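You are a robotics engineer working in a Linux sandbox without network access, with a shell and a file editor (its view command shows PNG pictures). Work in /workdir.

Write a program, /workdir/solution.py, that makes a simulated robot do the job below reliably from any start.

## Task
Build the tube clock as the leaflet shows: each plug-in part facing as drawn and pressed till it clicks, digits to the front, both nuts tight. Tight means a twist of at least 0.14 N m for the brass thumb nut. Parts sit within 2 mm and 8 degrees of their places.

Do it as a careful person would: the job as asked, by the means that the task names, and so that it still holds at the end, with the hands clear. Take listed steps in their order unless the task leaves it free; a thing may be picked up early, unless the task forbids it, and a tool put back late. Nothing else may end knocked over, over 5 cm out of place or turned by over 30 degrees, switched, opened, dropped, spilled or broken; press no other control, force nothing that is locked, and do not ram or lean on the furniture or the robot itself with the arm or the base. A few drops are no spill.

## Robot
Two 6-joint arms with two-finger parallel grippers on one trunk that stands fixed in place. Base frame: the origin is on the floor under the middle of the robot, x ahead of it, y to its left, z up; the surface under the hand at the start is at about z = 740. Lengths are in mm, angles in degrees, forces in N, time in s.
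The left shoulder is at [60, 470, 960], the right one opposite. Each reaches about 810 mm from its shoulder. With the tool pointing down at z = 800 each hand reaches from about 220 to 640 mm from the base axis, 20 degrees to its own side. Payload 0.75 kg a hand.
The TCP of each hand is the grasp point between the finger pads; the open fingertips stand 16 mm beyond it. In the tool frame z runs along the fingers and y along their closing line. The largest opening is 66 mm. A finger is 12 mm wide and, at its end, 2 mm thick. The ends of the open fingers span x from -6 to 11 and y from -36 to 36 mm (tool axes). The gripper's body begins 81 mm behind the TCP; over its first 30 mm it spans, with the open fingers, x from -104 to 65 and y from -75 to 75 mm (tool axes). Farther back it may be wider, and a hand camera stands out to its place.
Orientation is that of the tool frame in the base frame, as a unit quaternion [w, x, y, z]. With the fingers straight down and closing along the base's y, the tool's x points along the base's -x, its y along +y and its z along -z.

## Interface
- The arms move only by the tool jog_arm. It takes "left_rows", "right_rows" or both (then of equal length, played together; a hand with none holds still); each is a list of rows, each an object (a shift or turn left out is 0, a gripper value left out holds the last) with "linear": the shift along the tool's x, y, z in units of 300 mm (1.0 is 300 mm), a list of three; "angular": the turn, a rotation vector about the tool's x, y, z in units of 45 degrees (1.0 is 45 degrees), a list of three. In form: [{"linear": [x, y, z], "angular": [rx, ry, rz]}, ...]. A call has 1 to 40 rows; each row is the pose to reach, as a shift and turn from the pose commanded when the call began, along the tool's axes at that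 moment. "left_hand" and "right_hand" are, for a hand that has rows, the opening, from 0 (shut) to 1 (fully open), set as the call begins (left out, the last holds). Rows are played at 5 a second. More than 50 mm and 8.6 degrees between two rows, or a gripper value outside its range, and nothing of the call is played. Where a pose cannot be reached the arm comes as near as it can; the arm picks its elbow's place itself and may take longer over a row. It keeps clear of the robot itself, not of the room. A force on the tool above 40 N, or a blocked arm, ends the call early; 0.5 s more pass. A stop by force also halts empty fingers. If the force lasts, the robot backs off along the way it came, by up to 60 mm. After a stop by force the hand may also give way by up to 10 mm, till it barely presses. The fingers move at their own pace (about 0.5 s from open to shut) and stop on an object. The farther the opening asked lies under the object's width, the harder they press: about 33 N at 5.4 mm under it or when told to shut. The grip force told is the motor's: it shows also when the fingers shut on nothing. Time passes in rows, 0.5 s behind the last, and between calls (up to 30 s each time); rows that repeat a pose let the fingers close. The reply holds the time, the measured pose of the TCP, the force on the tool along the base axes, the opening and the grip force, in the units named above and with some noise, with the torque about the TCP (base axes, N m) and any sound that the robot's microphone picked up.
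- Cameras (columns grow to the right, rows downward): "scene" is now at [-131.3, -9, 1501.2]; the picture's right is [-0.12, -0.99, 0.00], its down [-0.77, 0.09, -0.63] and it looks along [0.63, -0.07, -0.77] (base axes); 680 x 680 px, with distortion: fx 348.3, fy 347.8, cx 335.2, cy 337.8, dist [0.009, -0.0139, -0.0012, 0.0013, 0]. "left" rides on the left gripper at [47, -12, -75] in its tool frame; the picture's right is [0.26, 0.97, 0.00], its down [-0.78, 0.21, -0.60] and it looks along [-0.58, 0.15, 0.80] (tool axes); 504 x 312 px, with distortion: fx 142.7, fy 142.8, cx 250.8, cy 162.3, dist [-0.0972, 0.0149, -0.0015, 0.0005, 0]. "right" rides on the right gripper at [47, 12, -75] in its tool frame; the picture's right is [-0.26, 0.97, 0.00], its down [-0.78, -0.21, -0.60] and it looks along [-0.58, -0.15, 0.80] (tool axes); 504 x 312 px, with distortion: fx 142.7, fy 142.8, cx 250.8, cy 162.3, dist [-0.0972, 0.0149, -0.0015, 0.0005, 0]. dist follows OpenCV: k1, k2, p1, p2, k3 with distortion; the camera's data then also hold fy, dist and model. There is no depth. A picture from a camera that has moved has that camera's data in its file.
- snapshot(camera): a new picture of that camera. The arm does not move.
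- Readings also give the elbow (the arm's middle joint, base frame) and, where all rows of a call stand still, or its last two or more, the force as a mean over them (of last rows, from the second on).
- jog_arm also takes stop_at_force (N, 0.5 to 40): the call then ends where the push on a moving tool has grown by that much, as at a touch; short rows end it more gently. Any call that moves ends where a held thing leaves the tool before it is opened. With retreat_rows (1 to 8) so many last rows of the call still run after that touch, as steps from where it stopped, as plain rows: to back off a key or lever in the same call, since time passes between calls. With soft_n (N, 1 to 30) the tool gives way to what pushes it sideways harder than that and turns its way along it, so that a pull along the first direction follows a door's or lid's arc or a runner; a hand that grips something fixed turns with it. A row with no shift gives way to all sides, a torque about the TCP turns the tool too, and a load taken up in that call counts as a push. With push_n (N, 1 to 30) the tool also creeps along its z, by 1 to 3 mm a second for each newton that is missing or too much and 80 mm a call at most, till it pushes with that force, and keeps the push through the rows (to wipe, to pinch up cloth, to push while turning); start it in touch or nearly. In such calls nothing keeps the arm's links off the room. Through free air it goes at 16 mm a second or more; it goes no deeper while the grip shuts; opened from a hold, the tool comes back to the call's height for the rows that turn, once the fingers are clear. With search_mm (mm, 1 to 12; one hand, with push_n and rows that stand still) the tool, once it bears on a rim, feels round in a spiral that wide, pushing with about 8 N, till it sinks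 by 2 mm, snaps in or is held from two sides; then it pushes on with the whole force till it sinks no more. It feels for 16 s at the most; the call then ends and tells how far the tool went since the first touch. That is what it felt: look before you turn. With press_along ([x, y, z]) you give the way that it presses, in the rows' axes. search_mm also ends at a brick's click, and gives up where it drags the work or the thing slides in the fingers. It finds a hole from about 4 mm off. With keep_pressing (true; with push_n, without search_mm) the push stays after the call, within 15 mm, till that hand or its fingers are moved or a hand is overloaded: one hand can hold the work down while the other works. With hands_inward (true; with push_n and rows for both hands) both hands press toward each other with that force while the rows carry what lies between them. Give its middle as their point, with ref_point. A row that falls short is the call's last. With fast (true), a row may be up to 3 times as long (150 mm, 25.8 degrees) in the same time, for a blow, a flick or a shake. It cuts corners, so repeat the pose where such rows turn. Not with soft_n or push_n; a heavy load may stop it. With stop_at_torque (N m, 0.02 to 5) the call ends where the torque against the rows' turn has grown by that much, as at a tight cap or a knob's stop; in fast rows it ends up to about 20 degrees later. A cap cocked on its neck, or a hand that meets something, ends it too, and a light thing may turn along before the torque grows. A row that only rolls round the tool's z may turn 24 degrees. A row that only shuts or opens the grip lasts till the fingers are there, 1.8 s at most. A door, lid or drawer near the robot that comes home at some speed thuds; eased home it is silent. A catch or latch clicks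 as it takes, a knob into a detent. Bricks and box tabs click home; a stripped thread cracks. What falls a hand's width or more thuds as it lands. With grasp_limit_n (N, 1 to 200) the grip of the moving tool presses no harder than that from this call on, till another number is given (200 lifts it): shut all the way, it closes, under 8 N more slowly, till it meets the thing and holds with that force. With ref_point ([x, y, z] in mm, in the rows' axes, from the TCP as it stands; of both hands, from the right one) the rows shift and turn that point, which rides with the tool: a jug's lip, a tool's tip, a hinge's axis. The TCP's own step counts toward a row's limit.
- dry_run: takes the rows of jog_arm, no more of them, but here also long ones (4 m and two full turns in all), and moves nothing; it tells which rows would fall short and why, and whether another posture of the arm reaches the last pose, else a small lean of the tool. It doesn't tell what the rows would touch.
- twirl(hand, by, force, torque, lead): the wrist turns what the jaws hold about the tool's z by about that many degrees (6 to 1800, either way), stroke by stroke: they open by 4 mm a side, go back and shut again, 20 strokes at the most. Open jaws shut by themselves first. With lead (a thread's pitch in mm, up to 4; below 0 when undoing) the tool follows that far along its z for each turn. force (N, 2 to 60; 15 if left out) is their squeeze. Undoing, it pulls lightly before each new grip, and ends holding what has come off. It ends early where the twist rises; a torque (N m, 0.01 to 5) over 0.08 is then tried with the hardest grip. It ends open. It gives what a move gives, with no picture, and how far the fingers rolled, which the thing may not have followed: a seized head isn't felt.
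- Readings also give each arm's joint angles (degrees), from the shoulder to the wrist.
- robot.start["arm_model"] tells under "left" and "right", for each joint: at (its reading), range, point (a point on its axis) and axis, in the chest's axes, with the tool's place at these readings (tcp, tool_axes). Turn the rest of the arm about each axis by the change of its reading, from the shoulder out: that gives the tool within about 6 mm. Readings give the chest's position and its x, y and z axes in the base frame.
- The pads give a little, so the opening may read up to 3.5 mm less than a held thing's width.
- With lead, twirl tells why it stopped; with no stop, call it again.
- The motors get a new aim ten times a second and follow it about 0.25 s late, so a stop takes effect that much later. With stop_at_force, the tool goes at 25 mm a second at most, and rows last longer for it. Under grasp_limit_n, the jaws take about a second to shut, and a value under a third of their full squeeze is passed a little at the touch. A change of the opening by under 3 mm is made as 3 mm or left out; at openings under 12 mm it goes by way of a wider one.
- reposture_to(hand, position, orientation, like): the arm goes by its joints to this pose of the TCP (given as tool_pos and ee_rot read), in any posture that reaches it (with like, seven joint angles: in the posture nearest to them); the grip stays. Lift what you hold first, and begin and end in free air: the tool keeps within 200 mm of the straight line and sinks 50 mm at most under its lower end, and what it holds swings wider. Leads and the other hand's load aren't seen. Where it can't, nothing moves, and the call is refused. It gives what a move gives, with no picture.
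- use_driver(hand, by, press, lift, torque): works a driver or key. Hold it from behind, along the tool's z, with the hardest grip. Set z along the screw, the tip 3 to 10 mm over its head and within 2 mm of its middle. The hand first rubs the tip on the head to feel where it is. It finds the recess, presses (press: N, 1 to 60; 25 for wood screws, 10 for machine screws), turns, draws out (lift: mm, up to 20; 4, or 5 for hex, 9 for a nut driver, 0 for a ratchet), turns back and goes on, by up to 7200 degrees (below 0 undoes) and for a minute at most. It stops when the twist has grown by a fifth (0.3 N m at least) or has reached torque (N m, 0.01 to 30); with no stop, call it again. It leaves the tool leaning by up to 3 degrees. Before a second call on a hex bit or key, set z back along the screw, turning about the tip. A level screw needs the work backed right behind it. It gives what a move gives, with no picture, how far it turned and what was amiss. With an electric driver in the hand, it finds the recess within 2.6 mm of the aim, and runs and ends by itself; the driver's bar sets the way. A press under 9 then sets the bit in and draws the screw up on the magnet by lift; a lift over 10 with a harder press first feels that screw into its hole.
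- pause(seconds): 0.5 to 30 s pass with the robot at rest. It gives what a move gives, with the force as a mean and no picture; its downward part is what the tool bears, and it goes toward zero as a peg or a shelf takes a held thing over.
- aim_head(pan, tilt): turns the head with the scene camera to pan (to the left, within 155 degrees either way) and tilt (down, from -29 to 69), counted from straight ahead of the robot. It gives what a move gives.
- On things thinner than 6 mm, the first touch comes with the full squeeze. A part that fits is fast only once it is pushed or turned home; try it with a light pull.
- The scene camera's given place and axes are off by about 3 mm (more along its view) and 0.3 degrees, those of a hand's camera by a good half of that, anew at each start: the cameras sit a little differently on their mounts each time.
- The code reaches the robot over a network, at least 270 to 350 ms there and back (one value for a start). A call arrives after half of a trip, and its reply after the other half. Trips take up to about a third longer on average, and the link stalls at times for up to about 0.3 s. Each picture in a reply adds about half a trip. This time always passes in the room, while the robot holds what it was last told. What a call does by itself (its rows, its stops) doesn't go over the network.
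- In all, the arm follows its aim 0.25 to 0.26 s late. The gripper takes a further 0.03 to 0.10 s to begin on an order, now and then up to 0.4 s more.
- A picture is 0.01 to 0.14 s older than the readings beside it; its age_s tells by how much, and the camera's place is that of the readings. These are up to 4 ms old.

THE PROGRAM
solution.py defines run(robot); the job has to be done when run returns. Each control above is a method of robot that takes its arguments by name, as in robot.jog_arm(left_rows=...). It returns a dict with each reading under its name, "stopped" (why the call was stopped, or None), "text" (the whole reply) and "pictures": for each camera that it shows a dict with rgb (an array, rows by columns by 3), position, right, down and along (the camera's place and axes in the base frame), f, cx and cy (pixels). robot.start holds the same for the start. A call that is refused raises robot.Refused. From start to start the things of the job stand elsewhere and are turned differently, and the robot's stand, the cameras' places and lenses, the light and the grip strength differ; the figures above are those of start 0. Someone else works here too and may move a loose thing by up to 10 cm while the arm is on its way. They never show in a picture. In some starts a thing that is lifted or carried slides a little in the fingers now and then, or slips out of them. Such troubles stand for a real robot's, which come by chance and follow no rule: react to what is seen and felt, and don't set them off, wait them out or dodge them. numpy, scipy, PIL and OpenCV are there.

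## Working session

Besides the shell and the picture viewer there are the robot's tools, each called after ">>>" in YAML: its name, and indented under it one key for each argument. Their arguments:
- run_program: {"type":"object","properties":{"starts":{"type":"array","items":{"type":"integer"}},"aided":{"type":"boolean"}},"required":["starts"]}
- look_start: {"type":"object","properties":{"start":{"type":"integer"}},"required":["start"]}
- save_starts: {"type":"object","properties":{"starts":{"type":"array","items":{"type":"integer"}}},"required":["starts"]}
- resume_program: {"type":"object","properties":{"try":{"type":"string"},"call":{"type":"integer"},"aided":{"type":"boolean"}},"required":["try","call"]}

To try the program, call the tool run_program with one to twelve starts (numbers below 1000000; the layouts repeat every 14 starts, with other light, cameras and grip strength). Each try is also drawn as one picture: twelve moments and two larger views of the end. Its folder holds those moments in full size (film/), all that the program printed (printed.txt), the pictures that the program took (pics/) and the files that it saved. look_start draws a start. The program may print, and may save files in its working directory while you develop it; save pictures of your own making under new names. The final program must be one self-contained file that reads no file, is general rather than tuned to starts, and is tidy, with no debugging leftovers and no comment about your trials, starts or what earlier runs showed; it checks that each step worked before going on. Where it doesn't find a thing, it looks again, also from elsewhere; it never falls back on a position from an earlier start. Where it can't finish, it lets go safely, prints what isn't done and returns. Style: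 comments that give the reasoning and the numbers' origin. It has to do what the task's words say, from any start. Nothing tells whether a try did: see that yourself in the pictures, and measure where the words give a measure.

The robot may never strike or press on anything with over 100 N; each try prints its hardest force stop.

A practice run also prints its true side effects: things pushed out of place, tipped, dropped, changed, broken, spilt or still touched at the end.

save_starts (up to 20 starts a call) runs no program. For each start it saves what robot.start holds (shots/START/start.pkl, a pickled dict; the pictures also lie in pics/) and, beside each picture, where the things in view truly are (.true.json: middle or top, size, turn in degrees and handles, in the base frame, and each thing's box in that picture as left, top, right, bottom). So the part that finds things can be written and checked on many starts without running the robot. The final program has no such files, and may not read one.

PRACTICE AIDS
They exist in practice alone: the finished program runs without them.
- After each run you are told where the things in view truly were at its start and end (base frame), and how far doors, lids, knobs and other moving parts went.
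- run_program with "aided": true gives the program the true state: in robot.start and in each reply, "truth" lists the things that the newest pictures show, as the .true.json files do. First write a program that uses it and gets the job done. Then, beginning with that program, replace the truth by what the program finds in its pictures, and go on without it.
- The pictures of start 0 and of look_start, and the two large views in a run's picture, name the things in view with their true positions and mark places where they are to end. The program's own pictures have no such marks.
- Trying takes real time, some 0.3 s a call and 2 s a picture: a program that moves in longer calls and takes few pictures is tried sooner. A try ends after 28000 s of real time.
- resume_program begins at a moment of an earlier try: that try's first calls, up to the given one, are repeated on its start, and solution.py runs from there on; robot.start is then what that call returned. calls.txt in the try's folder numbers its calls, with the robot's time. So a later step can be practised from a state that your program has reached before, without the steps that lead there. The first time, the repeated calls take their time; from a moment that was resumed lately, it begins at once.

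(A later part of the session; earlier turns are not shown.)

>>> run_program:
  starts: [86,79,65,53,62,48,55,59]
  aided: true

```text
start 86: the program ran to its end; ended at 1194 s after 383 calls; force stops 0; side effects: none; picture: runs/069_start86/film.png
truly, at the start (base frame, mm): clock base middle [379.0, 91.0, 764.0], turned 174.0 degrees; gold cover plate middle [632.0, 31.0, 753.0], turned -77.0 degrees; black sleeve middle [499.0, -94.0, 749.0], turned 99.0 degrees; black sleeve middle [668.0, -220.0, 749.0], turned 145.0 degrees; controller chip middle [476.0, -176.0, 744.0], turned 81.0 degrees; red power module middle [540.0, -108.0, 748.0], turned 18.0 degrees; blue timer module middle [285.0, -76.0, 746.0], turned -132.0 degrees; brass thumb nut middle [530.0, -187.0, 746.0], turned 118.0 degrees; brass thumb nut middle [618.0, -185.0, 746.0], turned -106.0 degrees; digit tube middle [526.0, 293.0, 778.0], turned -45.0 degrees; digit tube middle [554.0, 256.0, 778.0], turned -67.0 degrees; digit tube middle [581.0, 219.0, 778.0], turned -28.0 degrees; digit tube middle [568.0, 324.0, 778.0], turned -58.0 degrees; digit tube middle [595.0, 287.0, 778.0], turned -41.0 degrees; digit tube middle [623.0, 250.0, 778.0], turned -81.0 degrees; tube rack middle [574.0, 271.0, 748.0], turned -53.0 degrees
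truly, at the end (base frame, mm): clock base middle [349.0, -22.0, 764.0], turned -80.0 degrees; gold cover plate middle [632.0, 31.0, 753.0], turned -77.0 degrees; black sleeve middle [499.0, -94.0, 749.0], turned 99.0 degrees; black sleeve middle [668.0, -220.0, 749.0], turned 145.0 degrees; controller chip middle [476.0, -176.0, 744.0], turned 81.0 degrees; red power module middle [540.0, -108.0, 748.0], turned 18.0 degrees; blue timer module middle [216.0, 79.0, 746.0], turned -90.0 degrees; brass thumb nut middle [530.0, -187.0, 746.0], turned 118.0 degrees; brass thumb nut middle [618.0, -185.0, 746.0], turned -106.0 degrees; digit tube middle [526.0, 293.0, 778.0], turned -45.0 degrees; digit tube middle [554.0, 256.0, 778.0], turned -67.0 degrees; digit tube middle [581.0, 219.0, 778.0], turned -28.0 degrees; digit tube middle [568.0, 324.0, 778.0], turned -58.0 degrees; digit tube middle [595.0, 287.0, 778.0], turned -41.0 degrees; digit tube middle [623.0, 250.0, 778.0], turned -81.0 degrees; tube rack middle [574.0, 271.0, 748.0], turned -53.0 degrees
Trouble the blue module is out of reach
Trouble the blue module is out of reach
Trouble the blue module is out of reach
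Trouble: no blue module lies there.
Trouble: no blue module lies there.
Trouble: no blue module lies there.
Trouble: no blue module lies there.
Trouble: no blue module lies there.
Trouble: no blue module lies there.
Trouble: no blue module lies there.
Trouble: no blue module lies there.
Trouble: no blue module lies there.
FAILED

start 79: the program ran to its end; ended at 808 s after 242 calls; force stops 0; side effects: tc base is still touched; picture: runs/069_start79/film.png
truly, at the start (base frame, mm): clock base middle [319.0, -158.0, 764.0], turned -97.0 degrees; gold cover plate middle [591.0, 47.0, 753.0], turned -91.0 degrees; black sleeve middle [444.0, -260.0, 749.0], turned -166.0 degrees; black sleeve middle [409.0, -56.0, 749.0], turned -157.0 degrees; controller chip middle [451.0, 43.0, 744.0], turned 75.0 degrees; red power module middle [472.0, -114.0, 748.0], turned -15.0 degrees; blue timer module middle [653.0, -415.0, 746.0], turned 104.0 degrees; brass thumb nut middle [563.0, -254.0, 746.0], turned -18.0 degrees; brass thumb nut middle [659.0, -135.0, 746.0], turned -87.0 degrees; digit tube middle [400.0, 260.0, 778.0], turned -77.0 degrees; digit tube middle [404.0, 214.0, 778.0], turned -99.0 degrees; digit tube middle [408.0, 168.0, 778.0], turned -60.0 degrees; digit tube middle [451.0, 265.0, 778.0], turned -90.0 degrees; digit tube middle [456.0, 219.0, 778.0], turned -73.0 degrees; digit tube middle [460.0, 173.0, 778.0], turned -113.0 degrees; tube rack middle [430.0, 216.0, 748.0], turned -85.0 degrees
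truly, at the end (base frame, mm): clock base middle [301.0, -22.0, 764.0], turned -90.0 degrees; gold cover plate middle [591.0, 47.0, 753.0], turned -91.0 degrees; black sleeve middle [444.0, -260.0, 749.0], turned -166.0 degrees; black sleeve middle [409.0, -56.0, 749.0], turned -157.0 degrees; controller chip middle [451.0, 43.0, 744.0], turned 75.0 degrees; red power module middle [472.0, -114.0, 748.0], turned -15.0 degrees; blue timer module middle [653.0, -415.0, 746.0], turned 104.0 degrees; brass thumb nut middle [215.0, -94.0, 746.0], turned 72.0 degrees; brass thumb nut middle [668.0, -55.0, 746.0], turned -78.0 degrees; digit tube middle [400.0, 260.0, 778.0], turned -77.0 degrees; digit tube middle [404.0, 214.0, 778.0], turned -99.0 degrees; digit tube middle [408.0, 168.0, 778.0], turned -60.0 degrees; tube rack middle [430.0, 216.0, 748.0], turned -85.0 degrees; key switch middle [483.0, -451.0, 748.0], turned -81.0 degrees; key switch middle [483.0, -503.0, 748.0], turned -97.0 degrees; cover rest middle [591.0, 47.0, 746.0], turned -93.0 degrees
Trouble: the nut is not where it was.
Trouble: the nut is out of reach.
Trouble: the fallen nut is out of reach.
Trouble: the nut is out of reach.
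Trouble: no nut lies there.
Trouble: the fallen nut is not where it was.
Trouble: the fallen nut is not where it was.
Trouble: the fallen nut is not where it was.
Trouble: the fallen nut is out of reach.
FAILED

start 65: the program ran to its end; ended at 864 s after 302 calls; force stops 3, the hardest at 43 N; side effects: none; picture: runs/069_start65/film.png
truly, at the start (base frame, mm): clock base middle [319.0, -158.0, 764.0], turned -97.0 degrees; gold cover plate middle [591.0, 47.0, 753.0], turned -91.0 degrees; black sleeve middle [444.0, -260.0, 749.0], turned -166.0 degrees; black sleeve middle [409.0, -56.0, 749.0], turned -157.0 degrees; controller chip middle [451.0, 43.0, 744.0], turned 74.0 degrees; red power module middle [472.0, -114.0, 748.0], turned -15.0 degrees; blue timer module middle [653.0, -416.0, 746.0], turned 104.0 degrees; round buzzer middle [517.0, -122.0, 746.0], turned -25.0 degrees; brass thumb nut middle [563.0, -255.0, 746.0], turned -18.0 degrees; brass thumb nut middle [659.0, -135.0, 746.0], turned -87.0 degrees; digit tube middle [400.0, 260.0, 778.0], turned -77.0 degrees; digit tube middle [404.0, 214.0, 778.0], turned -99.0 degrees; digit tube middle [408.0, 168.0, 778.0], turned -60.0 degrees; digit tube middle [451.0, 264.0, 778.0], turned -90.0 degrees; digit tube middle [456.0, 219.0, 778.0], turned -73.0 degrees; digit tube middle [460.0, 173.0, 778.0], turned -113.0 degrees
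truly, at the end (base frame, mm): clock base middle [304.0, -24.0, 764.0], turned -90.0 degrees; gold cover plate middle [591.0, 47.0, 753.0], turned -91.0 degrees; black sleeve middle [444.0, -260.0, 749.0], turned -166.0 degrees; black sleeve middle [409.0, -56.0, 749.0], turned -157.0 degrees; controller chip middle [451.0, 43.0, 744.0], turned 74.0 degrees; red power module middle [472.0, -114.0, 748.0], turned -15.0 degrees; blue timer module middle [653.0, -416.0, 746.0], turned 104.0 degrees; round buzzer middle [211.0, -321.0, 746.0], turned 125.0 degrees; brass thumb nut middle [563.0, -255.0, 746.0], turned -18.0 degrees; brass thumb nut middle [659.0, -135.0, 746.0], turned -87.0 degrees; digit tube middle [400.0, 260.0, 778.0], turned -77.0 degrees; digit tube middle [404.0, 214.0, 778.0], turned -99.0 degrees; digit tube middle [408.0, 168.0, 778.0], turned -60.0 degrees; digit tube middle [451.0, 264.0, 778.0], turned -90.0 degrees; digit tube middle [456.0, 219.0, 778.0], turned -73.0 degrees; digit tube middle [460.0, 173.0, 778.0], turned -113.0 degrees
Trouble: the right hand has met something.
Trouble: the right hand has met something.
Trouble: the right hand has met something.
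Trouble: the fallen buzzer is out of reach.
Trouble: the upturned buzzer is out of reach.
Trouble: the upturned buzzer is out of reach.
Trouble: the buzzer is out of reach.
Trouble: the buzzer is out of reach.
Trouble: the buzzer is out of reach.
FAILED

start 53: the program ran to its end; ended at 639 s after 241 calls; force stops 0; side effects: none; picture: runs/069_start53/film.png
truly, at the start (base frame, mm): clock base middle [500.0, -108.0, 764.0], turned -74.0 degrees; gold cover plate middle [617.0, 42.0, 753.0], turned -87.0 degrees; black sleeve middle [643.0, -150.0, 749.0], turned -6.0 degrees; black sleeve middle [525.0, -278.0, 749.0], turned -25.0 degrees; controller chip middle [291.0, -165.0, 744.0], turned 46.0 degrees; red power module middle [478.0, 152.0, 748.0], turned -113.0 degrees; blue timer module middle [468.0, -265.0, 746.0], turned -163.0 degrees; brass thumb nut middle [640.0, -101.0, 746.0], turned -55.0 degrees; brass thumb nut middle [680.0, -206.0, 746.0], turned 118.0 degrees; digit tube middle [436.0, 304.0, 778.0], turned -73.0 degrees; digit tube middle [443.0, 259.0, 778.0], turned -95.0 degrees; digit tube middle [451.0, 213.0, 778.0], turned -56.0 degrees; digit tube middle [488.0, 312.0, 778.0], turned -86.0 degrees; digit tube middle [495.0, 267.0, 778.0], turned -69.0 degrees; digit tube middle [502.0, 221.0, 778.0], turned -109.0 degrees; tube rack middle [469.0, 263.0, 748.0], turned -81.0 degrees
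truly, at the end (base frame, mm): clock base middle [299.0, 1.0, 764.0], turned -90.0 degrees; gold cover plate middle [617.0, 42.0, 753.0], turned -87.0 degrees; black sleeve middle [643.0, -150.0, 749.0], turned -6.0 degrees; black sleeve middle [525.0, -278.0, 749.0], turned -25.0 degrees; controller chip middle [291.0, -165.0, 744.0], turned 46.0 degrees; red power module middle [478.0, 152.0, 748.0], turned -113.0 degrees; blue timer module middle [289.0, -250.0, 746.0], turned -120.0 degrees; brass thumb nut middle [640.0, -101.0, 746.0], turned -55.0 degrees; brass thumb nut middle [680.0, -206.0, 746.0], turned 118.0 degrees; digit tube middle [436.0, 304.0, 778.0], turned -73.0 degrees; digit tube middle [443.0, 259.0, 778.0], turned -95.0 degrees; digit tube middle [451.0, 213.0, 778.0], turned -56.0 degrees; digit tube middle [488.0, 312.0, 778.0], turned -86.0 degrees; digit tube middle [495.0, 267.0, 778.0], turned -69.0 degrees; digit tube middle [502.0, 221.0, 778.0], turned -109.0 degrees; tube rack middle [469.0, 263.0, 748.0], turned -81.0 degrees
Trouble: the blue module is not where it was.
Trouble: the blue module is not where it was.

start 62: the program ran to its end; ended at 604 s after 250 calls; force stops 1, the hardest at 40 N; side effects: tc chip is still touched; picture: runs/069_start62/film.png
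truly, at the start (base frame, mm): clock base middle [513.0, 69.0, 764.0], turned -96.0 degrees; gold cover plate middle [632.0, 96.0, 753.0], turned -96.0 degrees; black sleeve middle [415.0, -185.0, 749.0], turned 15.0 degrees; black sleeve middle [362.0, -196.0, 749.0], turned -161.0 degrees; controller chip middle [353.0, 21.0, 744.0], turned 77.0 degrees; red power module middle [514.0, -91.0, 748.0], turned 116.0 degrees; blue timer module middle [438.0, -74.0, 746.0], turned -103.0 degrees; round buzzer middle [390.0, -40.0, 746.0], turned 162.0 degrees; brass thumb nut middle [571.0, -205.0, 746.0], turned -110.0 degrees; brass thumb nut middle [654.0, -165.0, 746.0], turned -142.0 degrees; digit tube middle [462.0, 353.0, 778.0], turned -99.0 degrees; digit tube middle [448.0, 309.0, 778.0], turned -121.0 degrees; digit tube middle [435.0, 265.0, 778.0], turned -82.0 degrees; digit tube middle [511.0, 338.0, 778.0], turned -112.0 degrees; digit tube middle [498.0, 294.0, 778.0], turned -95.0 degrees; digit tube middle [485.0, 250.0, 778.0], turned -135.0 degrees
truly, at the end (base frame, mm): clock base middle [438.0, 85.0, 764.0], turned -97.0 degrees; gold cover plate middle [632.0, 96.0, 753.0], turned -96.0 degrees; black sleeve middle [415.0, -185.0, 749.0], turned 15.0 degrees; black sleeve middle [362.0, -196.0, 749.0], turned -161.0 degrees; controller chip middle [411.0, 91.0, 827.0], turned -160.0 degrees; red power module middle [514.0, -91.0, 748.0], turned 116.0 degrees; blue timer module middle [438.0, -74.0, 746.0], turned -103.0 degrees; round buzzer middle [390.0, -40.0, 746.0], turned 162.0 degrees; brass thumb nut middle [571.0, -205.0, 746.0], turned -110.0 degrees; brass thumb nut middle [654.0, -165.0, 746.0], turned -142.0 degrees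; digit tube middle [462.0, 353.0, 778.0], turned -99.0 degrees; digit tube middle [448.0, 309.0, 778.0], turned -121.0 degrees; digit tube middle [435.0, 265.0, 778.0], turned -82.0 degrees; digit tube middle [511.0, 338.0, 778.0], turned -112.0 degrees; digit tube middle [498.0, 294.0, 778.0], turned -95.0 degrees; digit tube middle [485.0, 250.0, 778.0], turned -135.0 degrees
Trouble a finger has come down on something
Trouble the base is not square between the fingers
Trouble the base is not square between the fingers
Trouble the left hand has met something
Trouble a finger has come down on something
Trouble the base is not square between the fingers
Trouble the base is not square between the fingers
Trouble the base is not square between the fingers
FAILED

start 48: the program ran to its end; ended at 1075 s after 350 calls; force stops 0; side effects: none; picture: runs/069_start48/film.png
truly, at the start (base frame, mm): clock base middle [513.0, 69.0, 764.0], turned -96.0 degrees; gold cover plate middle [632.0, 96.0, 753.0], turned -96.0 degrees; black sleeve middle [415.0, -185.0, 749.0], turned 15.0 degrees; black sleeve middle [362.0, -196.0, 749.0], turned -161.0 degrees; controller chip middle [353.0, 21.0, 744.0], turned 77.0 degrees; red power module middle [514.0, -91.0, 748.0], turned 116.0 degrees; blue timer module middle [438.0, -74.0, 746.0], turned -103.0 degrees; round buzzer middle [390.0, -40.0, 746.0], turned 162.0 degrees; brass thumb nut middle [571.0, -205.0, 746.0], turned -110.0 degrees; brass thumb nut middle [654.0, -165.0, 746.0], turned -142.0 degrees; digit tube middle [462.0, 353.0, 778.0], turned -99.0 degrees; digit tube middle [448.0, 309.0, 778.0], turned -121.0 degrees; digit tube middle [435.0, 265.0, 778.0], turned -82.0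 degrees; digit tube middle [511.0, 338.0, 778.0], turned -112.0 degrees; digit tube middle [498.0, 294.0, 778.0], turned -95.0 degrees; digit tube middle [485.0, 250.0, 778.0], turned -135.0 degrees
truly, at the end (base frame, mm): clock base middle [290.0, -62.0, 764.0], turned -80.0 degrees; gold cover plate middle [632.0, 96.0, 753.0], turned -96.0 degrees; black sleeve middle [415.0, -185.0, 749.0], turned 15.0 degrees; black sleeve middle [362.0, -196.0, 749.0], turned -161.0 degrees; controller chip middle [207.0, 147.0, 744.0], turned 15.0 degrees; red power module middle [514.0, -91.0, 748.0], turned 116.0 degrees; blue timer module middle [438.0, -74.0, 746.0], turned -103.0 degrees; round buzzer middle [390.0, -40.0, 746.0], turned 162.0 degrees; brass thumb nut middle [571.0, -205.0, 746.0], turned -110.0 degrees; brass thumb nut middle [654.0, -165.0, 746.0], turned -142.0 degrees; digit tube middle [462.0, 353.0, 778.0], turned -99.0 degrees; digit tube middle [448.0, 309.0, 778.0], turned -121.0 degrees; digit tube middle [435.0, 265.0, 778.0], turned -82.0 degrees; digit tube middle [511.0, 338.0, 778.0], turned -112.0 degrees; digit tube middle [498.0, 294.0, 778.0], turned -95.0 degrees; digit tube middle [485.0, 250.0, 778.0], turned -135.0 degrees
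Trouble: the chip is not where it was.
Trouble: the chip is not square between the fingers.
Trouble: no chip lies there.
Trouble: the chip is not where it was.
Trouble: no chip lies there.
Trouble: no chip lies there.
Trouble: the fallen chip is out of reach.
Trouble: no chip lies there.
Trouble: no chip lies there.
FAILED

start 55: the program ran to its end; ended at 947 s after 377 calls; force stops 0; side effects: none; picture: runs/069_start55/film.png
truly, at the start (base frame, mm): clock base middle [321.0, 82.0, 764.0], turned 69.0 degrees; gold cover plate middle [585.0, 39.0, 753.0], turned -69.0 degrees; black sleeve middle [308.0, -77.0, 749.0], turned -14.0 degrees; black sleeve middle [460.0, -87.0, 749.0], turned 94.0 degrees; controller chip middle [612.0, -195.0, 744.0], turned 129.0 degrees; red power module middle [718.0, -222.0, 748.0], turned -106.0 degrees; blue timer module middle [547.0, -266.0, 746.0], turned -115.0 degrees; round buzzer middle [431.0, 99.0, 746.0], turned -1.0 degrees; brass thumb nut middle [578.0, -108.0, 746.0], turned 135.0 degrees; brass thumb nut middle [619.0, -287.0, 746.0], turned -160.0 degrees; digit tube middle [615.0, 320.0, 778.0], turned -106.0 degrees; digit tube middle [597.0, 278.0, 778.0], turned -128.0 degrees; digit tube middle [578.0, 236.0, 778.0], turned -89.0 degrees; digit tube middle [663.0, 299.0, 778.0], turned -119.0 degrees; digit tube middle [644.0, 257.0, 778.0], turned -102.0 degrees; digit tube middle [626.0, 215.0, 778.0], turned -142.0 degrees
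truly, at the end (base frame, mm): clock base middle [299.0, -21.0, 764.0], turned -90.0 degrees; gold cover plate middle [585.0, 39.0, 753.0], turned -69.0 degrees; black sleeve middle [438.0, 149.0, 749.0], turned 16.0 degrees; black sleeve middle [460.0, -87.0, 749.0], turned 94.0 degrees; controller chip middle [612.0, -195.0, 744.0], turned 129.0 degrees; red power module middle [718.0, -222.0, 748.0], turned -106.0 degrees; blue timer module middle [547.0, -266.0, 746.0], turned -115.0 degrees; brass thumb nut middle [578.0, -108.0, 746.0], turned 135.0 degrees; brass thumb nut middle [619.0, -287.0, 746.0], turned -160.0 degrees; digit tube middle [615.0, 320.0, 778.0], turned -106.0 degrees; digit tube middle [597.0, 278.0, 778.0], turned -128.0 degrees; digit tube middle [578.0, 236.0, 778.0], turned -89.0 degrees; digit tube middle [663.0, 299.0, 778.0], turned -119.0 degrees; digit tube middle [644.0, 257.0, 778.0], turned -102.0 degrees; digit tube middle [626.0, 215.0, 778.0], turned -142.0 degrees; cover rest middle [585.0, 39.0, 746.0], turned -71.0 degrees
Trouble: the buzzer is not where it was.
Trouble: the buzzer is not where it was.
Trouble: the buzzer is not where it was.
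Trouble: no buzzer lies there.
Trouble: no buzzer lies there.
Trouble: no buzzer lies there.
Trouble: no buzzer lies there.
Trouble: no buzzer lies there.
Trouble: the buzzer is out of reach.
FAILED

start 59: the program ran to its end; ended at 1084 s after 342 calls; force stops 0; side effects: none; picture: runs/069_start59/film.png
truly, at the start (base frame, mm): clock base middle [342.0, 34.0, 764.0], turned -97.0 degrees; gold cover plate middle [581.0, -183.0, 753.0], turned -87.0 degrees; black sleeve middle [531.0, -321.0, 749.0], turned -61.0 degrees; black sleeve middle [402.0, -107.0, 749.0], turned -158.0 degrees; controller chip middle [601.0, -464.0, 744.0], turned -64.0 degrees; red power module middle [513.0, -164.0, 748.0], turned 82.0 degrees; blue timer module middle [401.0, -186.0, 746.0], turned -144.0 degrees; brass thumb nut middle [591.0, -337.0, 746.0], turned -116.0 degrees; brass thumb nut middle [668.0, -280.0, 746.0], turned -100.0 degrees; digit tube middle [472.0, 145.0, 778.0], turned -83.0 degrees; digit tube middle [471.0, 99.0, 778.0], turned -105.0 degrees; digit tube middle [470.0, 53.0, 778.0], turned -66.0 degrees; digit tube middle [524.0, 144.0, 778.0], turned -96.0 degrees; digit tube middle [523.0, 98.0, 778.0], turned -79.0 degrees; digit tube middle [522.0, 52.0, 778.0], turned -119.0 degrees; tube rack middle [497.0, 99.0, 748.0], turned -91.0 degrees
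truly, at the end (base frame, mm): clock base middle [342.0, 34.0, 764.0], turned -97.0 degrees; gold cover plate middle [581.0, -183.0, 753.0], turned -87.0 degrees; black sleeve middle [531.0, -321.0, 749.0], turned -61.0 degrees; black sleeve middle [402.0, -107.0, 749.0], turned -158.0 degrees; controller chip middle [220.0, -131.0, 744.0], turned 1.0 degrees; red power module middle [513.0, -164.0, 748.0], turned 82.0 degrees; blue timer module middle [401.0, -186.0, 746.0], turned -144.0 degrees; brass thumb nut middle [591.0, -337.0, 746.0], turned -116.0 degrees; brass thumb nut middle [668.0, -280.0, 746.0], turned -100.0 degrees; digit tube middle [472.0, 145.0, 778.0], turned -83.0 degrees; digit tube middle [471.0, 99.0, 778.0], turned -105.0 degrees; digit tube middle [470.0, 53.0, 778.0], turned -66.0 degrees; digit tube middle [524.0, 144.0, 778.0], turned -96.0 degrees; digit tube middle [523.0, 98.0, 778.0], turned -79.0 degrees; digit tube middle [522.0, 52.0, 778.0], turned -119.0 degrees; green solder spool middle [542.0, 340.0, 754.0], turned -75.0 degrees
Trouble: the chip is not square between the fingers.
Trouble: no steady view of the chip.
Trouble: no steady view of the chip.
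Trouble: no steady view of the chip.
Trouble: the chip is not where it was.
Trouble: no chip lies there.
Trouble: no chip lies there.
Trouble: the fallen chip is not where it was.
Trouble: the fallen chip is out of reach.
FAILED
```

```bash
cd /workdir; for s in 86 79 59; do echo "##### $s"; sed -n '/=== PUT\|natural/,$p' runs/069_start$s/out.txt | grep -v "^ *line\|base #\|^   call\|^   press" | cut -c1-210 | head -70; done
```

```text
##### 86
=== PUT blue module 211.97 -30.92
  plan blue module [284.3 -75.0] -120.0 left lean 15 roll -0 w 18.0 to [212.0 -30.9] leeway 11.15 18.13
   loose #24 blue module 0.57 moved [34.7 23.8 -124.3] err [78.0 -38.2 -0.5] -119.3
  plan blue module [319.0 -51.2] 115.73 none
  plan blue module [319.0 -51.2] 115.73 none
>> Trouble the blue module is out of reach call 87 cpu 75
== recover call 87 last shot #24 last scores 0.66 -1.26 -0.99 -0.78
>", line 88, in _run_code bot_link.py", line 74, in <module>  line 3104, in run  line 3143, in main  line 2543, in shift
survey #25 base err [-2.1 1.9 0.0] 0.3 nut [-7.4 2.8 0.0]|slee [-5.2 2.6 -0.0]|nut [-6.2 1.7 0.0]|blue [78.0 -38.2 -0.5] -119.3|slee [-3.6 2.2 0.0]|chip [-5.0 3.4 0.0] 9.0|red  [-4.9 2.7 0.0] 2.0|buzz [707.5 -2
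=== PUT blue module 217.01 143.33
  plan blue module [319.0 -51.2] 115.73 none
  plan blue module [319.0 -51.2] 115.73 none
>> Trouble the blue module is out of reach call 91 cpu 98
== recover call 91 last shot #25 last scores 0.74 0.75 -0.06 0.05
>", line 88, in _run_code bot_link.py", line 74, in <module>  line 3104, in run  line 3143, in main  line 2543, in shift
survey #26 base err [-2.0 1.9 0.0] 0.3 nut [-7.4 2.8 0.0]|slee [-5.2 2.6 -0.0]|nut [-6.2 1.7 0.0]|blue [78.0 -38.2 -0.5] -119.3|slee [-3.6 2.2 0.0]|chip [-5.0 3.4 0.0] 9.0|red  [-4.9 2.7 0.0] 2.0|buzz [707.5 -2
=== PUT blue module 214.57 128.51
  plan blue module [319.0 -51.2] 115.73 none
  plan blue module [319.0 -51.2] 115.73 none
>> Trouble the blue module is out of reach call 92 cpu 121
== recover call 92 last shot #26 last scores 0.74 0.76 -0.06 0.06
>", line 88, in _run_code bot_link.py", line 74, in <module>  line 3104, in run  line 3143, in main  line 2543, in shift
survey #27 base err [-2.1 1.9 0.0] 0.3 nut [-7.4 2.8 0.0]|slee [-5.2 2.6 -0.0]|nut [-6.2 1.7 0.0]|slee [-3.6 2.2 0.0]|chip [-5.0 3.4 0.0] 9.0|red  [-4.9 2.7 0.0] 2.0|buzz [707.5 -213.2]|plat [-7.2 1.2 0.0] 0.3|
=== PUT blue module 214.15 82.76
  plan blue module [239.8 -11.9] -120.0 left lean 15 roll 0 w 20.0 to [214.2 82.8] leeway 12.47 32.09
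   loose #28 blue module 0.90 moved [-1.1 0.5 -5.9] err [-2.3 1.6 -0.5] -0.9
   loose #29 blue module 0.87 moved [-0.2 0.0 0.5] err [-2.5 1.7 -0.5] -0.4
   table left 0.04 err [-2.5 1.6 -0.5] -0.4
   gripped #30 0.93 moved [-0.2 0.3 0.0 -0.2] tip 2.19 err [-2.8 1.5 -0.5] -0.2
  took blue module open 19.2 grip 30.6 call 114
survey #31 base err [-2.1 1.9 0.0] 0.3 nut [-7.4 2.8 0.0]|slee [-5.2 2.6 -0.0]|nut [-6.2 1.7 0.0]|slee [-3.6 2.2 0.0]|chip [-5.0 3.4 0.0] 9.0|red  [-4.9 2.7 0.0] 2.0|buzz [707.5 -213.2]|plat [-7.2 1.1 0.0] 0.3|
  lies #34 
>> Trouble: no blue module lies there. call 132 cpu 150
== recover call 132 last shot #34 last scores 0.41 0.20 0.43 0.26
survey #35 base err [-2.1 1.9 0.0] 0.3 nut [-7.4 2.8 0.0]|slee [-5.2 2.6 -0.0]|nut [-6.2 1.7 0.0]|slee [-3.6 2.2 0.0]|chip [-5.0 3.4 0.0] 9.0|red  [-4.9 2.7 0.0] 2.0|buzz [707.5 -213.2]|plat [-7.1 1.2 0.0] 0.3|
  lies #38 
>> Trouble: no blue module lies there. call 143 cpu 169
== recover call 143 last shot #38 last scores 0.37 0.09 0.44 0.43
survey #39 base err [-2.0 1.9 0.0] 0.3 nut [-7.4 2.8 0.0]|slee [-5.2 2.6 -0.0]|nut [-6.2 1.7 0.0]|slee [-3.6 2.2 0.0]|chip [-5.0 3.4 0.0] 9.0|red  [-4.9 2.7 0.0] 2.0|buzz [707.5 -213.2]|plat [-7.2 1.1 0.0] 0.3|
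== comb blue module 147 #39
comb found #51 [('[294.6 -676.7 -0.5] -132.6', '[510.6 -597.7]')]
  lies #54 
>> Trouble: no blue module lies there. call 196 cpu 212
== recover call 196 last shot #54 last scores 0.64 0.39 0.34 0.36
survey #55 base err [-2.1 1.9 0.0] 0.3 nut [-7.4 2.8 0.0]|slee [-5.2 2.6 -0.0]|nut [-6.2 1.7 0.0]|slee [-3.6 2.2 0.0]|chip [-5.0 3.4 0.0] 9.0|red  [-4.9 2.7 0.0] 2.0|buzz [707.5 -213.2]|plat [-7.2 1.2 0.0] 0.3|
  lies #55 
>> Trouble: no blue module lies there. call 201 cpu 220
== recover call 201 last shot #55 last scores 0.74 0.76 -0.07 0.06
survey #56 base err [-2.1 1.9 0.0] 0.3 nut [-7.4 2.8 0.0]|slee [-5.2 2.6 -0.0]|nut [-6.2 1.7 0.0]|slee [-3.6 2.2 0.0]|chip [-5.0 3.4 0.0] 9.0|red  [-4.9 2.7 0.0] 2.0|buzz [707.5 -213.2]|plat [-7.2 1.2 0.0] 0.3|
== comb blue module 205 #56
comb found #68 [('[398.7 13.1 -0.5] -27.7', '[614.7 92.1]')]
  lies #71 
>> Trouble: no blue module lies there. call 253 cpu 263
== recover call 253 last shot #71 last scores 0.76 0.58 0.59 0.72
survey #72 base err [-2.1 1.9 0.0] 0.3 nut [-7.4 2.8 0.0]|slee [-5.2 2.6 -0.0]|nut [-6.2 1.7 0.0]|slee [-3.6 2.2 0.0]|chip [-5.0 3.4 0.0] 9.0|red  [-4.9 2.7 0.0] 2.0|buzz [-8.5 1.8 0.0]|plat [-7.1 1.2 0.0] 0.3|
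  lies #75 
>> Trouble: no blue module lies there. call 264 cpu 279
== recover call 264 last shot #75 last scores 0.44 0.19 0.43 0.33
survey #76 base err [-2.1 1.9 0.0] 0.3 nut [-7.4 2.8 0.0]|slee [-5.2 2.6 -0.0]|nut [-6.2 1.7 0.0]|slee [-3.6 2.2 0.0]|chip [-5.0 3.4 0.0] 9.0|red  [-4.9 2.7 0.0] 2.0|buzz [707.5 -213.2]|plat [-7.1 1.2 0.0] 0.3|
== comb blue module 268 #76
comb found #88 [('[396.0 216.5 -0.5] 114.4', '[612.0 295.5]')]
  lies #91 
>> Trouble: no blue module lies there. call 318 cpu 322
== recover call 318 last shot #91 last scores 0.88 0.74 0.74 0.74
survey #92 base err [-2.1 1.9 0.0] 0.3 nut [-7.4 2.8 0.0]|slee [-5.2 2.6 -0.0]|nut [-6.2 1.7 0.0]|slee [-3.6 2.2 0.0]|chip [-5.0 3.4 0.0] 9.0|red  [-4.9 2.7 0.0] 2.0|buzz [-8.5 1.8 0.0]|plat [-7.2 1.1 0.0] 0.3|
  lies #95 
>> Trouble: no blue module lies there. call 329 cpu 341
== recover call 329 last shot #95 last scores 0.24 0.63 0.56 0.53
survey #96 base err [-2.1 1.9 0.0] 0.3 nut [-7.4 2.8 0.0]|slee [-5.2 2.6 -0.0]|nut [-6.2 1.7 0.0]|slee [-3.6 2.2 0.0]|chip [-5.0 3.4 0.0] 9.0|red  [-4.9 2.7 0.0] 2.0|buzz [707.5 -213.2]|plat [-7.1 1.2 0.0] 0.3|
== comb blue module 333 #96
##### 79
=== PUT nut 210.44 -92.62
  plan nut [560.4 -252.3] 0.0 right lean 15 roll -0 w 21.0 to [210.4 -92.6] leeway 20.65 35.29
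   loose #24 nut 0.94 moved [1.8 0.5 -0.0] err [-0.7 2.3 0.0]
   loose #25 nut 0.93 moved [-0.0 -0.2 0.0] err [-0.8 2.0 0.0]
   table right -0.01 err [-0.8 2.1 -0.0]
   gripped #26 0.97 moved [-0.8 -0.0 0.2 -0.0] tip 1.95 err [0.2 2.6 -0.5]
  took nut open 19.3 grip 33.0 call 94
survey #27 base err [-1.0 3.1 0.0] -0.2 slee [-0.7 2.6 -0.0]|slee [-2.1 5.0 0.0]|buzz [-1.0 3.5 0.0]|blue [0.2 1.4 -0.5] 16.0|red  [-0.3 1.1 0.0] -5.0|nut [-5.0 2.3 -0.0]|plat [-0.4 3.4 0.0] -0.1 rack 
  plan nut [654.0 -132.7] 0.0 none
  plan nut [654.0 -132.7] 0.0 right lean 35 roll 0 w 21.0 to [515.0 -200.0] leeway 6.56 16.97
>> Trouble: the nut is not where it was. call 109 cpu 87
== recover call 109 last shot #28 last scores 0.00 -5.61 -0.46
survey #29 base err [-1.0 3.1 0.0] -0.1 slee [-0.7 2.6 -0.0]|slee [-2.1 5.0 0.0]|buzz [-1.0 3.5 0.0]|blue [0.2 1.4 -0.5] 16.0|red  [-0.3 1.1 0.0] -5.0|plat [-0.5 3.4 0.0] -0.1|nut [-2.6 1.7 0.0]|nut [160.7 352.
  plan nut [375.7 258.4] 0.0 none
  plan nut [375.7 258.4] 0.0 none
>> Trouble: the nut is out of reach. call 113 cpu 104
== recover call 113 last shot #29 last scores 0.69 0.72 0.47 -0.01
survey #30 base err [-1.0 3.1 0.0] -0.1 slee [-0.7 2.6 -0.0]|slee [-2.1 5.0 0.0]|buzz [-1.0 3.5 0.0]|blue [0.2 1.4 -0.5] 16.0|red  [-0.3 1.1 0.0] -5.0|nut [-2.6 1.7 0.0]|plat [-0.5 3.3 0.0] -0.1|nut [41.8 169.5
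  examined #33 fallen nut [269.5 81.9] err [54.5 175.9] tilt 0 z [740.0, 753.0]
  lies #33 
  plan fallen nut [269.5 81.9] -99.58 none
  plan fallen nut [269.5 81.9] -99.58 left lean 20 roll 0 w 24.53 to [315.0 225.0] leeway 10.74 33.32
   loose #34 fallen nut 0.72 moved [5.2 -1.3 9.2] err [59.7 174.6] tilt 0 z [740.0, 753.0]
  plan fallen nut [274.7 80.6] -90.41 none
>> Trouble: the fallen nut is out of reach. call 126 cpu 136
== recover call 126 last shot #34 last scores 0.72 0.70 0.30
survey #35 base err [-1.0 3.1 0.0] -0.1 slee [-0.7 2.6 -0.0]|slee [-2.1 5.0 0.0]|buzz [516.0 -118.5]|blue [0.2 1.4 -0.5] 16.0|red  [-0.3 1.1 0.0] -5.0|nut [-2.6 1.7 0.0]|fall [59.7 174.6] tilt 0 z [740.0, 753.0
  examined #38 nut [667.1 -52.5] err [-0.9 2.5 0.0]
  lies #38 
  plan nut [667.1 -52.5] 0.0 none
  plan nut [667.1 -52.5] 0.0 none
>> Trouble: the nut is out of reach. call 140 cpu 148
== recover call 140 last shot #38 last scores 0.37 0.07 0.55 0.05
survey #39 base err [-1.0 3.1 0.0] -0.1 slee [-0.7 2.6 -0.0]|slee [-2.1 5.0 0.0]|buzz [516.0 -118.5]|blue [0.2 1.4 -0.5] 16.0|red  [-0.3 1.1 0.0] -5.0|nut [-0.9 2.5 0.0]|fall [59.7 174.6] tilt 0 z [740.0, 753.0
  lies #42 
>> Trouble: no nut lies there. call 152 cpu 161
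== recover call 152 last shot #42 last scores 0.39 0.63 0.33 0.32
survey #43 base err [-1.0 3.1 0.0] -0.1 slee [-0.7 2.6 -0.0]|slee [-2.1 5.0 0.0]|buzz [-1.0 3.5 0.0]|blue [0.2 1.4 -0.5] 16.0|red  [-0.3 1.1 0.0] -5.0|nut [-0.9 2.5 0.0]|plat [-0.5 3.4 0.0] -0.1|nut [41.8 169.5
  examined #46 fallen nut [269.5 81.8] err [54.5 175.8] tilt 0 z [740.0, 753.0]
  lies #46 
  plan fallen nut [269.5 81.8] -98.85 none
  plan fallen nut [269.5 81.8] -98.85 left lean -5 roll -0 w 24.53 to [415.0 100.0] leeway 30.89 22.85
   loose #47 fallen nut 0.69 moved [0.4 -0.1 4.2] err [54.9 175.8] tilt 0 z [740.0, 753.0]
   loose #48 fallen nut 0.76 moved [0.9 0.1 4.4] err [55.8 175.8] tilt 0 z [740.0, 753.0]
  plan fallen nut [270.8 81.8] -90.24 left lean -10 roll 0 w 24.66 to [315.0 225.0] leeway 28.32 31.92
   loose #49 fallen nut 0.69 moved [-0.9 -0.4 -4.5] err [54.9 175.5] tilt 0 z [740.0, 753.0]
>> Trouble: the fallen nut is not where it was. call 176 cpu 190
== recover call 176 last shot #50 last scores 0.72 0.72 0.40
survey #51 base err [-1.0 3.1 0.0] -0.2 slee [-0.7 2.6 -0.0]|slee [-2.1 5.0 0.0]|buzz [-1.0 3.5 0.0]|blue [0.2 1.4 -0.5] 16.0|red  [-0.3 1.1 0.0] -5.0|nut [-0.9 2.5 0.0]|plat [-0.4 3.5 0.0] -0.2|nut [41.8 169.5
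  examined #54 fallen nut [269.8 82.2] err [54.8 176.2] tilt 0 z [740.0, 753.0]
  lies #54 
  plan fallen nut [269.8 82.2] -98.41 none
  plan fallen nut [269.8 82.2] -98.41 left lean -10 roll 0 w 24.53 to [315.0 225.0] leeway 28.51 33.18
   loose #55 fallen nut 0.67 moved [0.4 -0.8 5.6] err [55.2 175.4] tilt 0 z [740.0, 753.0]
>> Trouble: the fallen nut is not where it was. call 194 cpu 211
== recover call 194 last shot #56 last scores 0.75 0.76 0.54
survey #57 base err [-1.0 3.1 0.0] -0.1 slee [-0.7 2.6 -0.0]|slee [-2.1 5.0 0.0]|buzz [-1.0 3.5 0.0]|blue [0.2 1.4 -0.5] 16.0|red  [-0.3 1.1 0.0] -5.0|nut [-0.9 2.5 0.0]|plat [-0.4 3.5 0.0] -0.2|nut [41.8 169.5
  examined #60 fallen nut [268.8 81.6] err [53.8 175.6] tilt 0 z [740.0, 753.0]
  lies #60 
  plan fallen nut [268.8 81.6] -102.99 none
  plan fallen nut [268.8 81.6] -102.99 left lean -10 roll 0 w 24.53 to [315.0 225.0] leeway 27.87 33.52
   loose #61 fallen nut 0.65 moved [0.8 -0.4 6.7] err [54.7 175.2] tilt 0 z [740.0, 753.0]
  plan fallen nut [269.7 81.2] -96.27 left lean -5 roll -0 w 24.53 to [415.0 100.0] leeway 30.85 22.85
   loose #62 fallen nut 0.70 moved [0.3 0.5 3.2] err [55.0 175.7] tilt 0 z [740.0, 753.0]
   loose #63 fallen nut 0.79 moved [0.7 0.1 3.3] err [55.6 175.7] tilt 0 z [740.0, 753.0]
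  plan fallen nut [270.6 81.7] -89.79 left lean -10 roll 0 w 24.66 to [315.0 225.0] leeway 28.34 31.92
   loose #64 fallen nut 0.67 moved [-0.6 -0.2 -2.4] err [55.0 175.6] tilt 0 z [740.0, 753.0]
>> Trouble: the fallen nut is not where it was. call 222 cpu 244
== recover call 222 last shot #65 last scores 0.76 0.76 0.50
survey #66 base err [-1.0 3.1 0.0] -0.2 slee [-0.7 2.6 -0.0]|slee [-2.1 5.0 0.0]|buzz [-1.0 3.5 0.0]|blue [0.2 1.4 -0.5] 16.0|red  [-0.3 1.1 0.0] -5.0|nut [-0.9 2.5 0.0]|plat [-0.4 3.5 0.0] -0.2|nut [41.8 169.5
##### 59
=== PUT chip 220.45 -129.19
  plan chip [599.1 -463.0] -72.0 right lean 10 roll -0 w 16.0 to [220.5 -129.2] leeway 14.69 38.75
   loose #19 chip 0.73 moved [4.5 -0.3 7.2] err [2.5 0.7 0.0] -0.8
   loose #20 chip 0.81 moved [0.4 0.1 0.1] err [2.9 0.8 0.0] -0.7
   table right -0.47 err [2.8 1.1 -0.5] -0.7
   gripped #21 0.73 moved [-0.2 -0.1 0.1 0.7] tip 2.49 err [2.1 2.0 -1.0] -1.4
  took chip open 14.4 grip 30.2 call 75
survey #22 base err [2.2 2.9 0.0] -0.2 slee [-1.4 2.1 0.0]|slee [-0.9 2.1 0.0]|nut [2.3 0.8 0.0]|blue [-0.4 0.7 -0.5] -6.0|red  [3.7 0.7 -0.0] -2.0|buzz [661.4 -218.8]|nut [3.5 0.3 0.0]|plat [1.2 2.4 0.0] -0.2|
  plan chip [333.5 274.6] -162.0 left lean -0 roll -0 w 16 to [368.0 89.3] leeway 25.4 27.95
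   loose #23 chip 0.69 moved [1.5 2.5 -18.4] err [115.0 408.1 0.0] 178.6
  plan chip [335.0 277.1] 179.58 left lean -0 roll -0 w 16 to [368.0 89.3] leeway 26.41 28.64
   loose #24 chip 0.87 moved [-4.9 -5.5 -179.8] err [110.1 402.6 0.0] -1.2
  plan chip [330.1 271.6] -0.24 left lean -0 roll -0 w 16 to [368.0 89.3] leeway 26.21 27.95
   loose #25 chip 0.86 moved [-0.9 -0.3 179.5] err [109.2 402.3 0.0] 178.3
  plan chip [329.2 271.3] 179.29 left lean -0 roll -0 w 16 to [368.0 89.3] leeway 26.1 28.64
   loose #26 chip 0.86 moved [0.3 -0.2 -0.2] err [109.6 402.1 0.0] 178.1
   loose #27 chip 0.82 moved [-0.4 -0.4 0.7] err [109.1 401.8 0.0] 178.9
   table left -0.94 err [109.5 401.9 -0.9] 178.9
>> Trouble: the chip is not square between the fingers. call 111 cpu 66
== recover call 111 last shot #27 last scores 0.84 0.90 0.03 0.02
survey #28 base err [2.2 2.9 0.0] -0.2 slee [-1.4 2.1 0.0]|slee [-0.9 2.1 0.0]|nut [2.3 0.8 0.0]|blue [-0.4 0.7 -0.5] -6.0|red  [3.7 0.7 -0.0] -2.0|buzz [661.4 -218.8]|nut [3.5 0.3 0.0]|plat [1.3 2.4 0.0] -0.2|
  examined #31 chip [342.8 285.9] err [122.8 416.9 0.0] 88.9
  lies #31 
  plan chip [342.8 285.9] 89.9 left lean -0 roll -0 w 16 to [368.0 89.3] leeway 25.75 27.94
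   loose #32 chip 0.67 moved [2.4 -5.4 -180.0] err [125.1 411.5 0.0] -91.1
  plan chip [345.1 280.5] -90.09 left lean -0 roll -0 w 16 to [368.0 89.3] leeway 27.14 27.94
   loose #33 chip 0.81 moved [-13.1 1.7 88.8] err [112.0 413.2 0.0] -2.3
  plan chip [332.0 282.2] -1.25 left lean 5 roll -0 w 16 to [368.0 89.3] leeway 20.07 29.95
   loose #34 chip 0.86 moved [8.2 0.2 90.5] err [120.3 413.5 0.0] 88.2
  plan chip [340.3 282.5] 89.24 left lean -0 roll -0 w 16 to [368.0 89.3] leeway 25.71 27.94
   loose #35 chip 0.66 moved [4.5 -2.0 -179.4] err [124.8 411.5 0.0] -91.1
>> Trouble: no steady view of the chip. call 134 cpu 96
== recover call 134 last shot #35 last scores 0.85 0.91 -1.08 0.70
survey #36 base err [2.2 2.8 0.0] -0.2 slee [-1.4 2.1 0.0]|slee [-0.9 2.1 0.0]|nut [2.3 0.8 0.0]|blue [-0.4 0.7 -0.5] -6.0|red  [3.7 0.7 -0.0] -2.0|buzz [661.4 -218.8]|nut [3.5 0.3 0.0]|chip [124.8 411.5 0.0] -
  examined #39 chip [342.5 287.1] err [122.5 418.1 0.0] -91.3
  lies #39 
  plan chip [342.5 287.1] -90.28 left lean -0 roll -0 w 16 to [368.0 89.3] leeway 26.32 27.94
   loose #40 chip 0.76 moved [1.0 7.4 179.9] err [123.5 425.5 0.0] 88.6
  plan chip [343.5 294.5] 89.58 left lean -0 roll -0 w 16 to [368.0 89.3] leeway 24.87 27.94
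   loose #41 chip 0.66 moved [1.1 -14.2 179.8] err [124.6 411.4 0.0] -91.6
  plan chip [344.6 280.4] -90.61 left lean -0 roll -0 w 16 to [368.0 89.3] leeway 27.1 27.94
   loose #42 chip 0.83 moved [-12.4 1.8 89.4] err [112.2 413.2 0.0] -2.2
  plan chip [332.2 282.2] -1.17 left lean 5 roll -0 w 16 to [368.0 89.3] leeway 20.1 29.94
   loose #43 chip 0.87 moved [8.4 0.2 90.3] err [120.6 413.4 0.0] 88.1
>> Trouble: no steady view of the chip. call 157 cpu 119
== recover call 157 last shot #43 last scores 0.93 0.84 0.93 0.76
survey #44 base err [2.2 2.9 0.0] -0.2 slee [-1.4 2.1 0.0]|slee [-0.9 2.1 0.0]|nut [2.3 0.8 0.0]|blue [-0.4 0.7 -0.5] -6.0|red  [3.7 0.7 -0.0] -2.0|buzz [1.4 2.2 0.0]|nut [3.5 0.3 0.0]|chip [120.6 413.4 0.0] 88
  examined #47 chip [340.9 280.6] err [120.9 411.6 0.0] 88.4
  lies #47 
  plan chip [340.9 280.6] 89.36 left lean -0 roll -0 w 16 to [368.0 89.3] leeway 26.08 27.94
   loose #48 chip 0.68 moved [4.1 -0.1 -179.5] err [125.0 411.5 0.0] -91.1
  plan chip [345.0 280.5] -90.1 left lean -0 roll -0 w 16 to [368.0 89.3] leeway 27.14 27.94
   loose #49 chip 0.84 moved [-12.5 1.6 89.0] err [112.6 413.1 0.0] -2.1
  plan chip [332.6 282.1] -1.07 left lean 5 roll -0 w 16 to [368.0 89.3] leeway 20.14 29.94
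   loose #50 chip 0.91 moved [39.8 -17.5 179.9] err [152.4 395.6 0.0] 177.8
  plan chip [372.4 264.6] 178.79 left lean -0 roll -0 w 16 to [368.0 89.3] leeway 31.05 28.64
   loose #51 chip 0.78 moved [-28.7 16.8 -89.1] err [123.6 412.4 0.0] 88.7
>> Trouble: no steady view of the chip. call 180 cpu 135
== recover call 180 last shot #51 last scores 0.92 0.50 0.23 0.25
survey #52 base err [2.2 2.9 0.0] -0.2 slee [-1.4 2.1 0.0]|slee [-0.9 2.1 0.0]|nut [2.3 0.8 0.0]|blue [-0.4 0.7 -0.5] -6.0|red  [3.7 0.7 -0.0] -2.0|buzz [661.4 -218.8]|nut [3.5 0.3 0.0]|chip [123.6 412.4 0.0] 8
  examined #55 chip [342.2 287.3] err [122.2 418.3 0.0] 89.1
  lies #55 
  plan chip [342.2 287.3] 90.12 left lean -0 roll -0 w 16 to [368.1 89.3] leeway 25.47 27.94
   loose #56 chip 0.69 moved [2.8 -6.7 -180.0] err [125.0 411.6 0.0] -90.9
  plan chip [345.0 280.6] -89.87 left lean -0 roll -0 w 16 to [368.1 89.3] leeway 27.13 27.94
   loose #57 chip 0.83 moved [-12.5 1.9 88.9] err [112.5 413.5 0.0] -1.9
  plan chip [332.5 282.5] -0.94 left lean 5 roll -0 w 16 to [368.1 89.3] leeway 20.11 29.94
   loose #58 chip 0.87 moved [8.0 0.1 90.4] err [120.5 413.6 0.0] 88.5
  plan chip [340.5 282.6] 89.45 left lean -0 roll -0 w 16 to [368.1 89.3] leeway 25.74 27.94
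   loose #59 chip 0.70 moved [4.6 -2.0 0.3] err [125.1 411.6 0.0] 88.8
```

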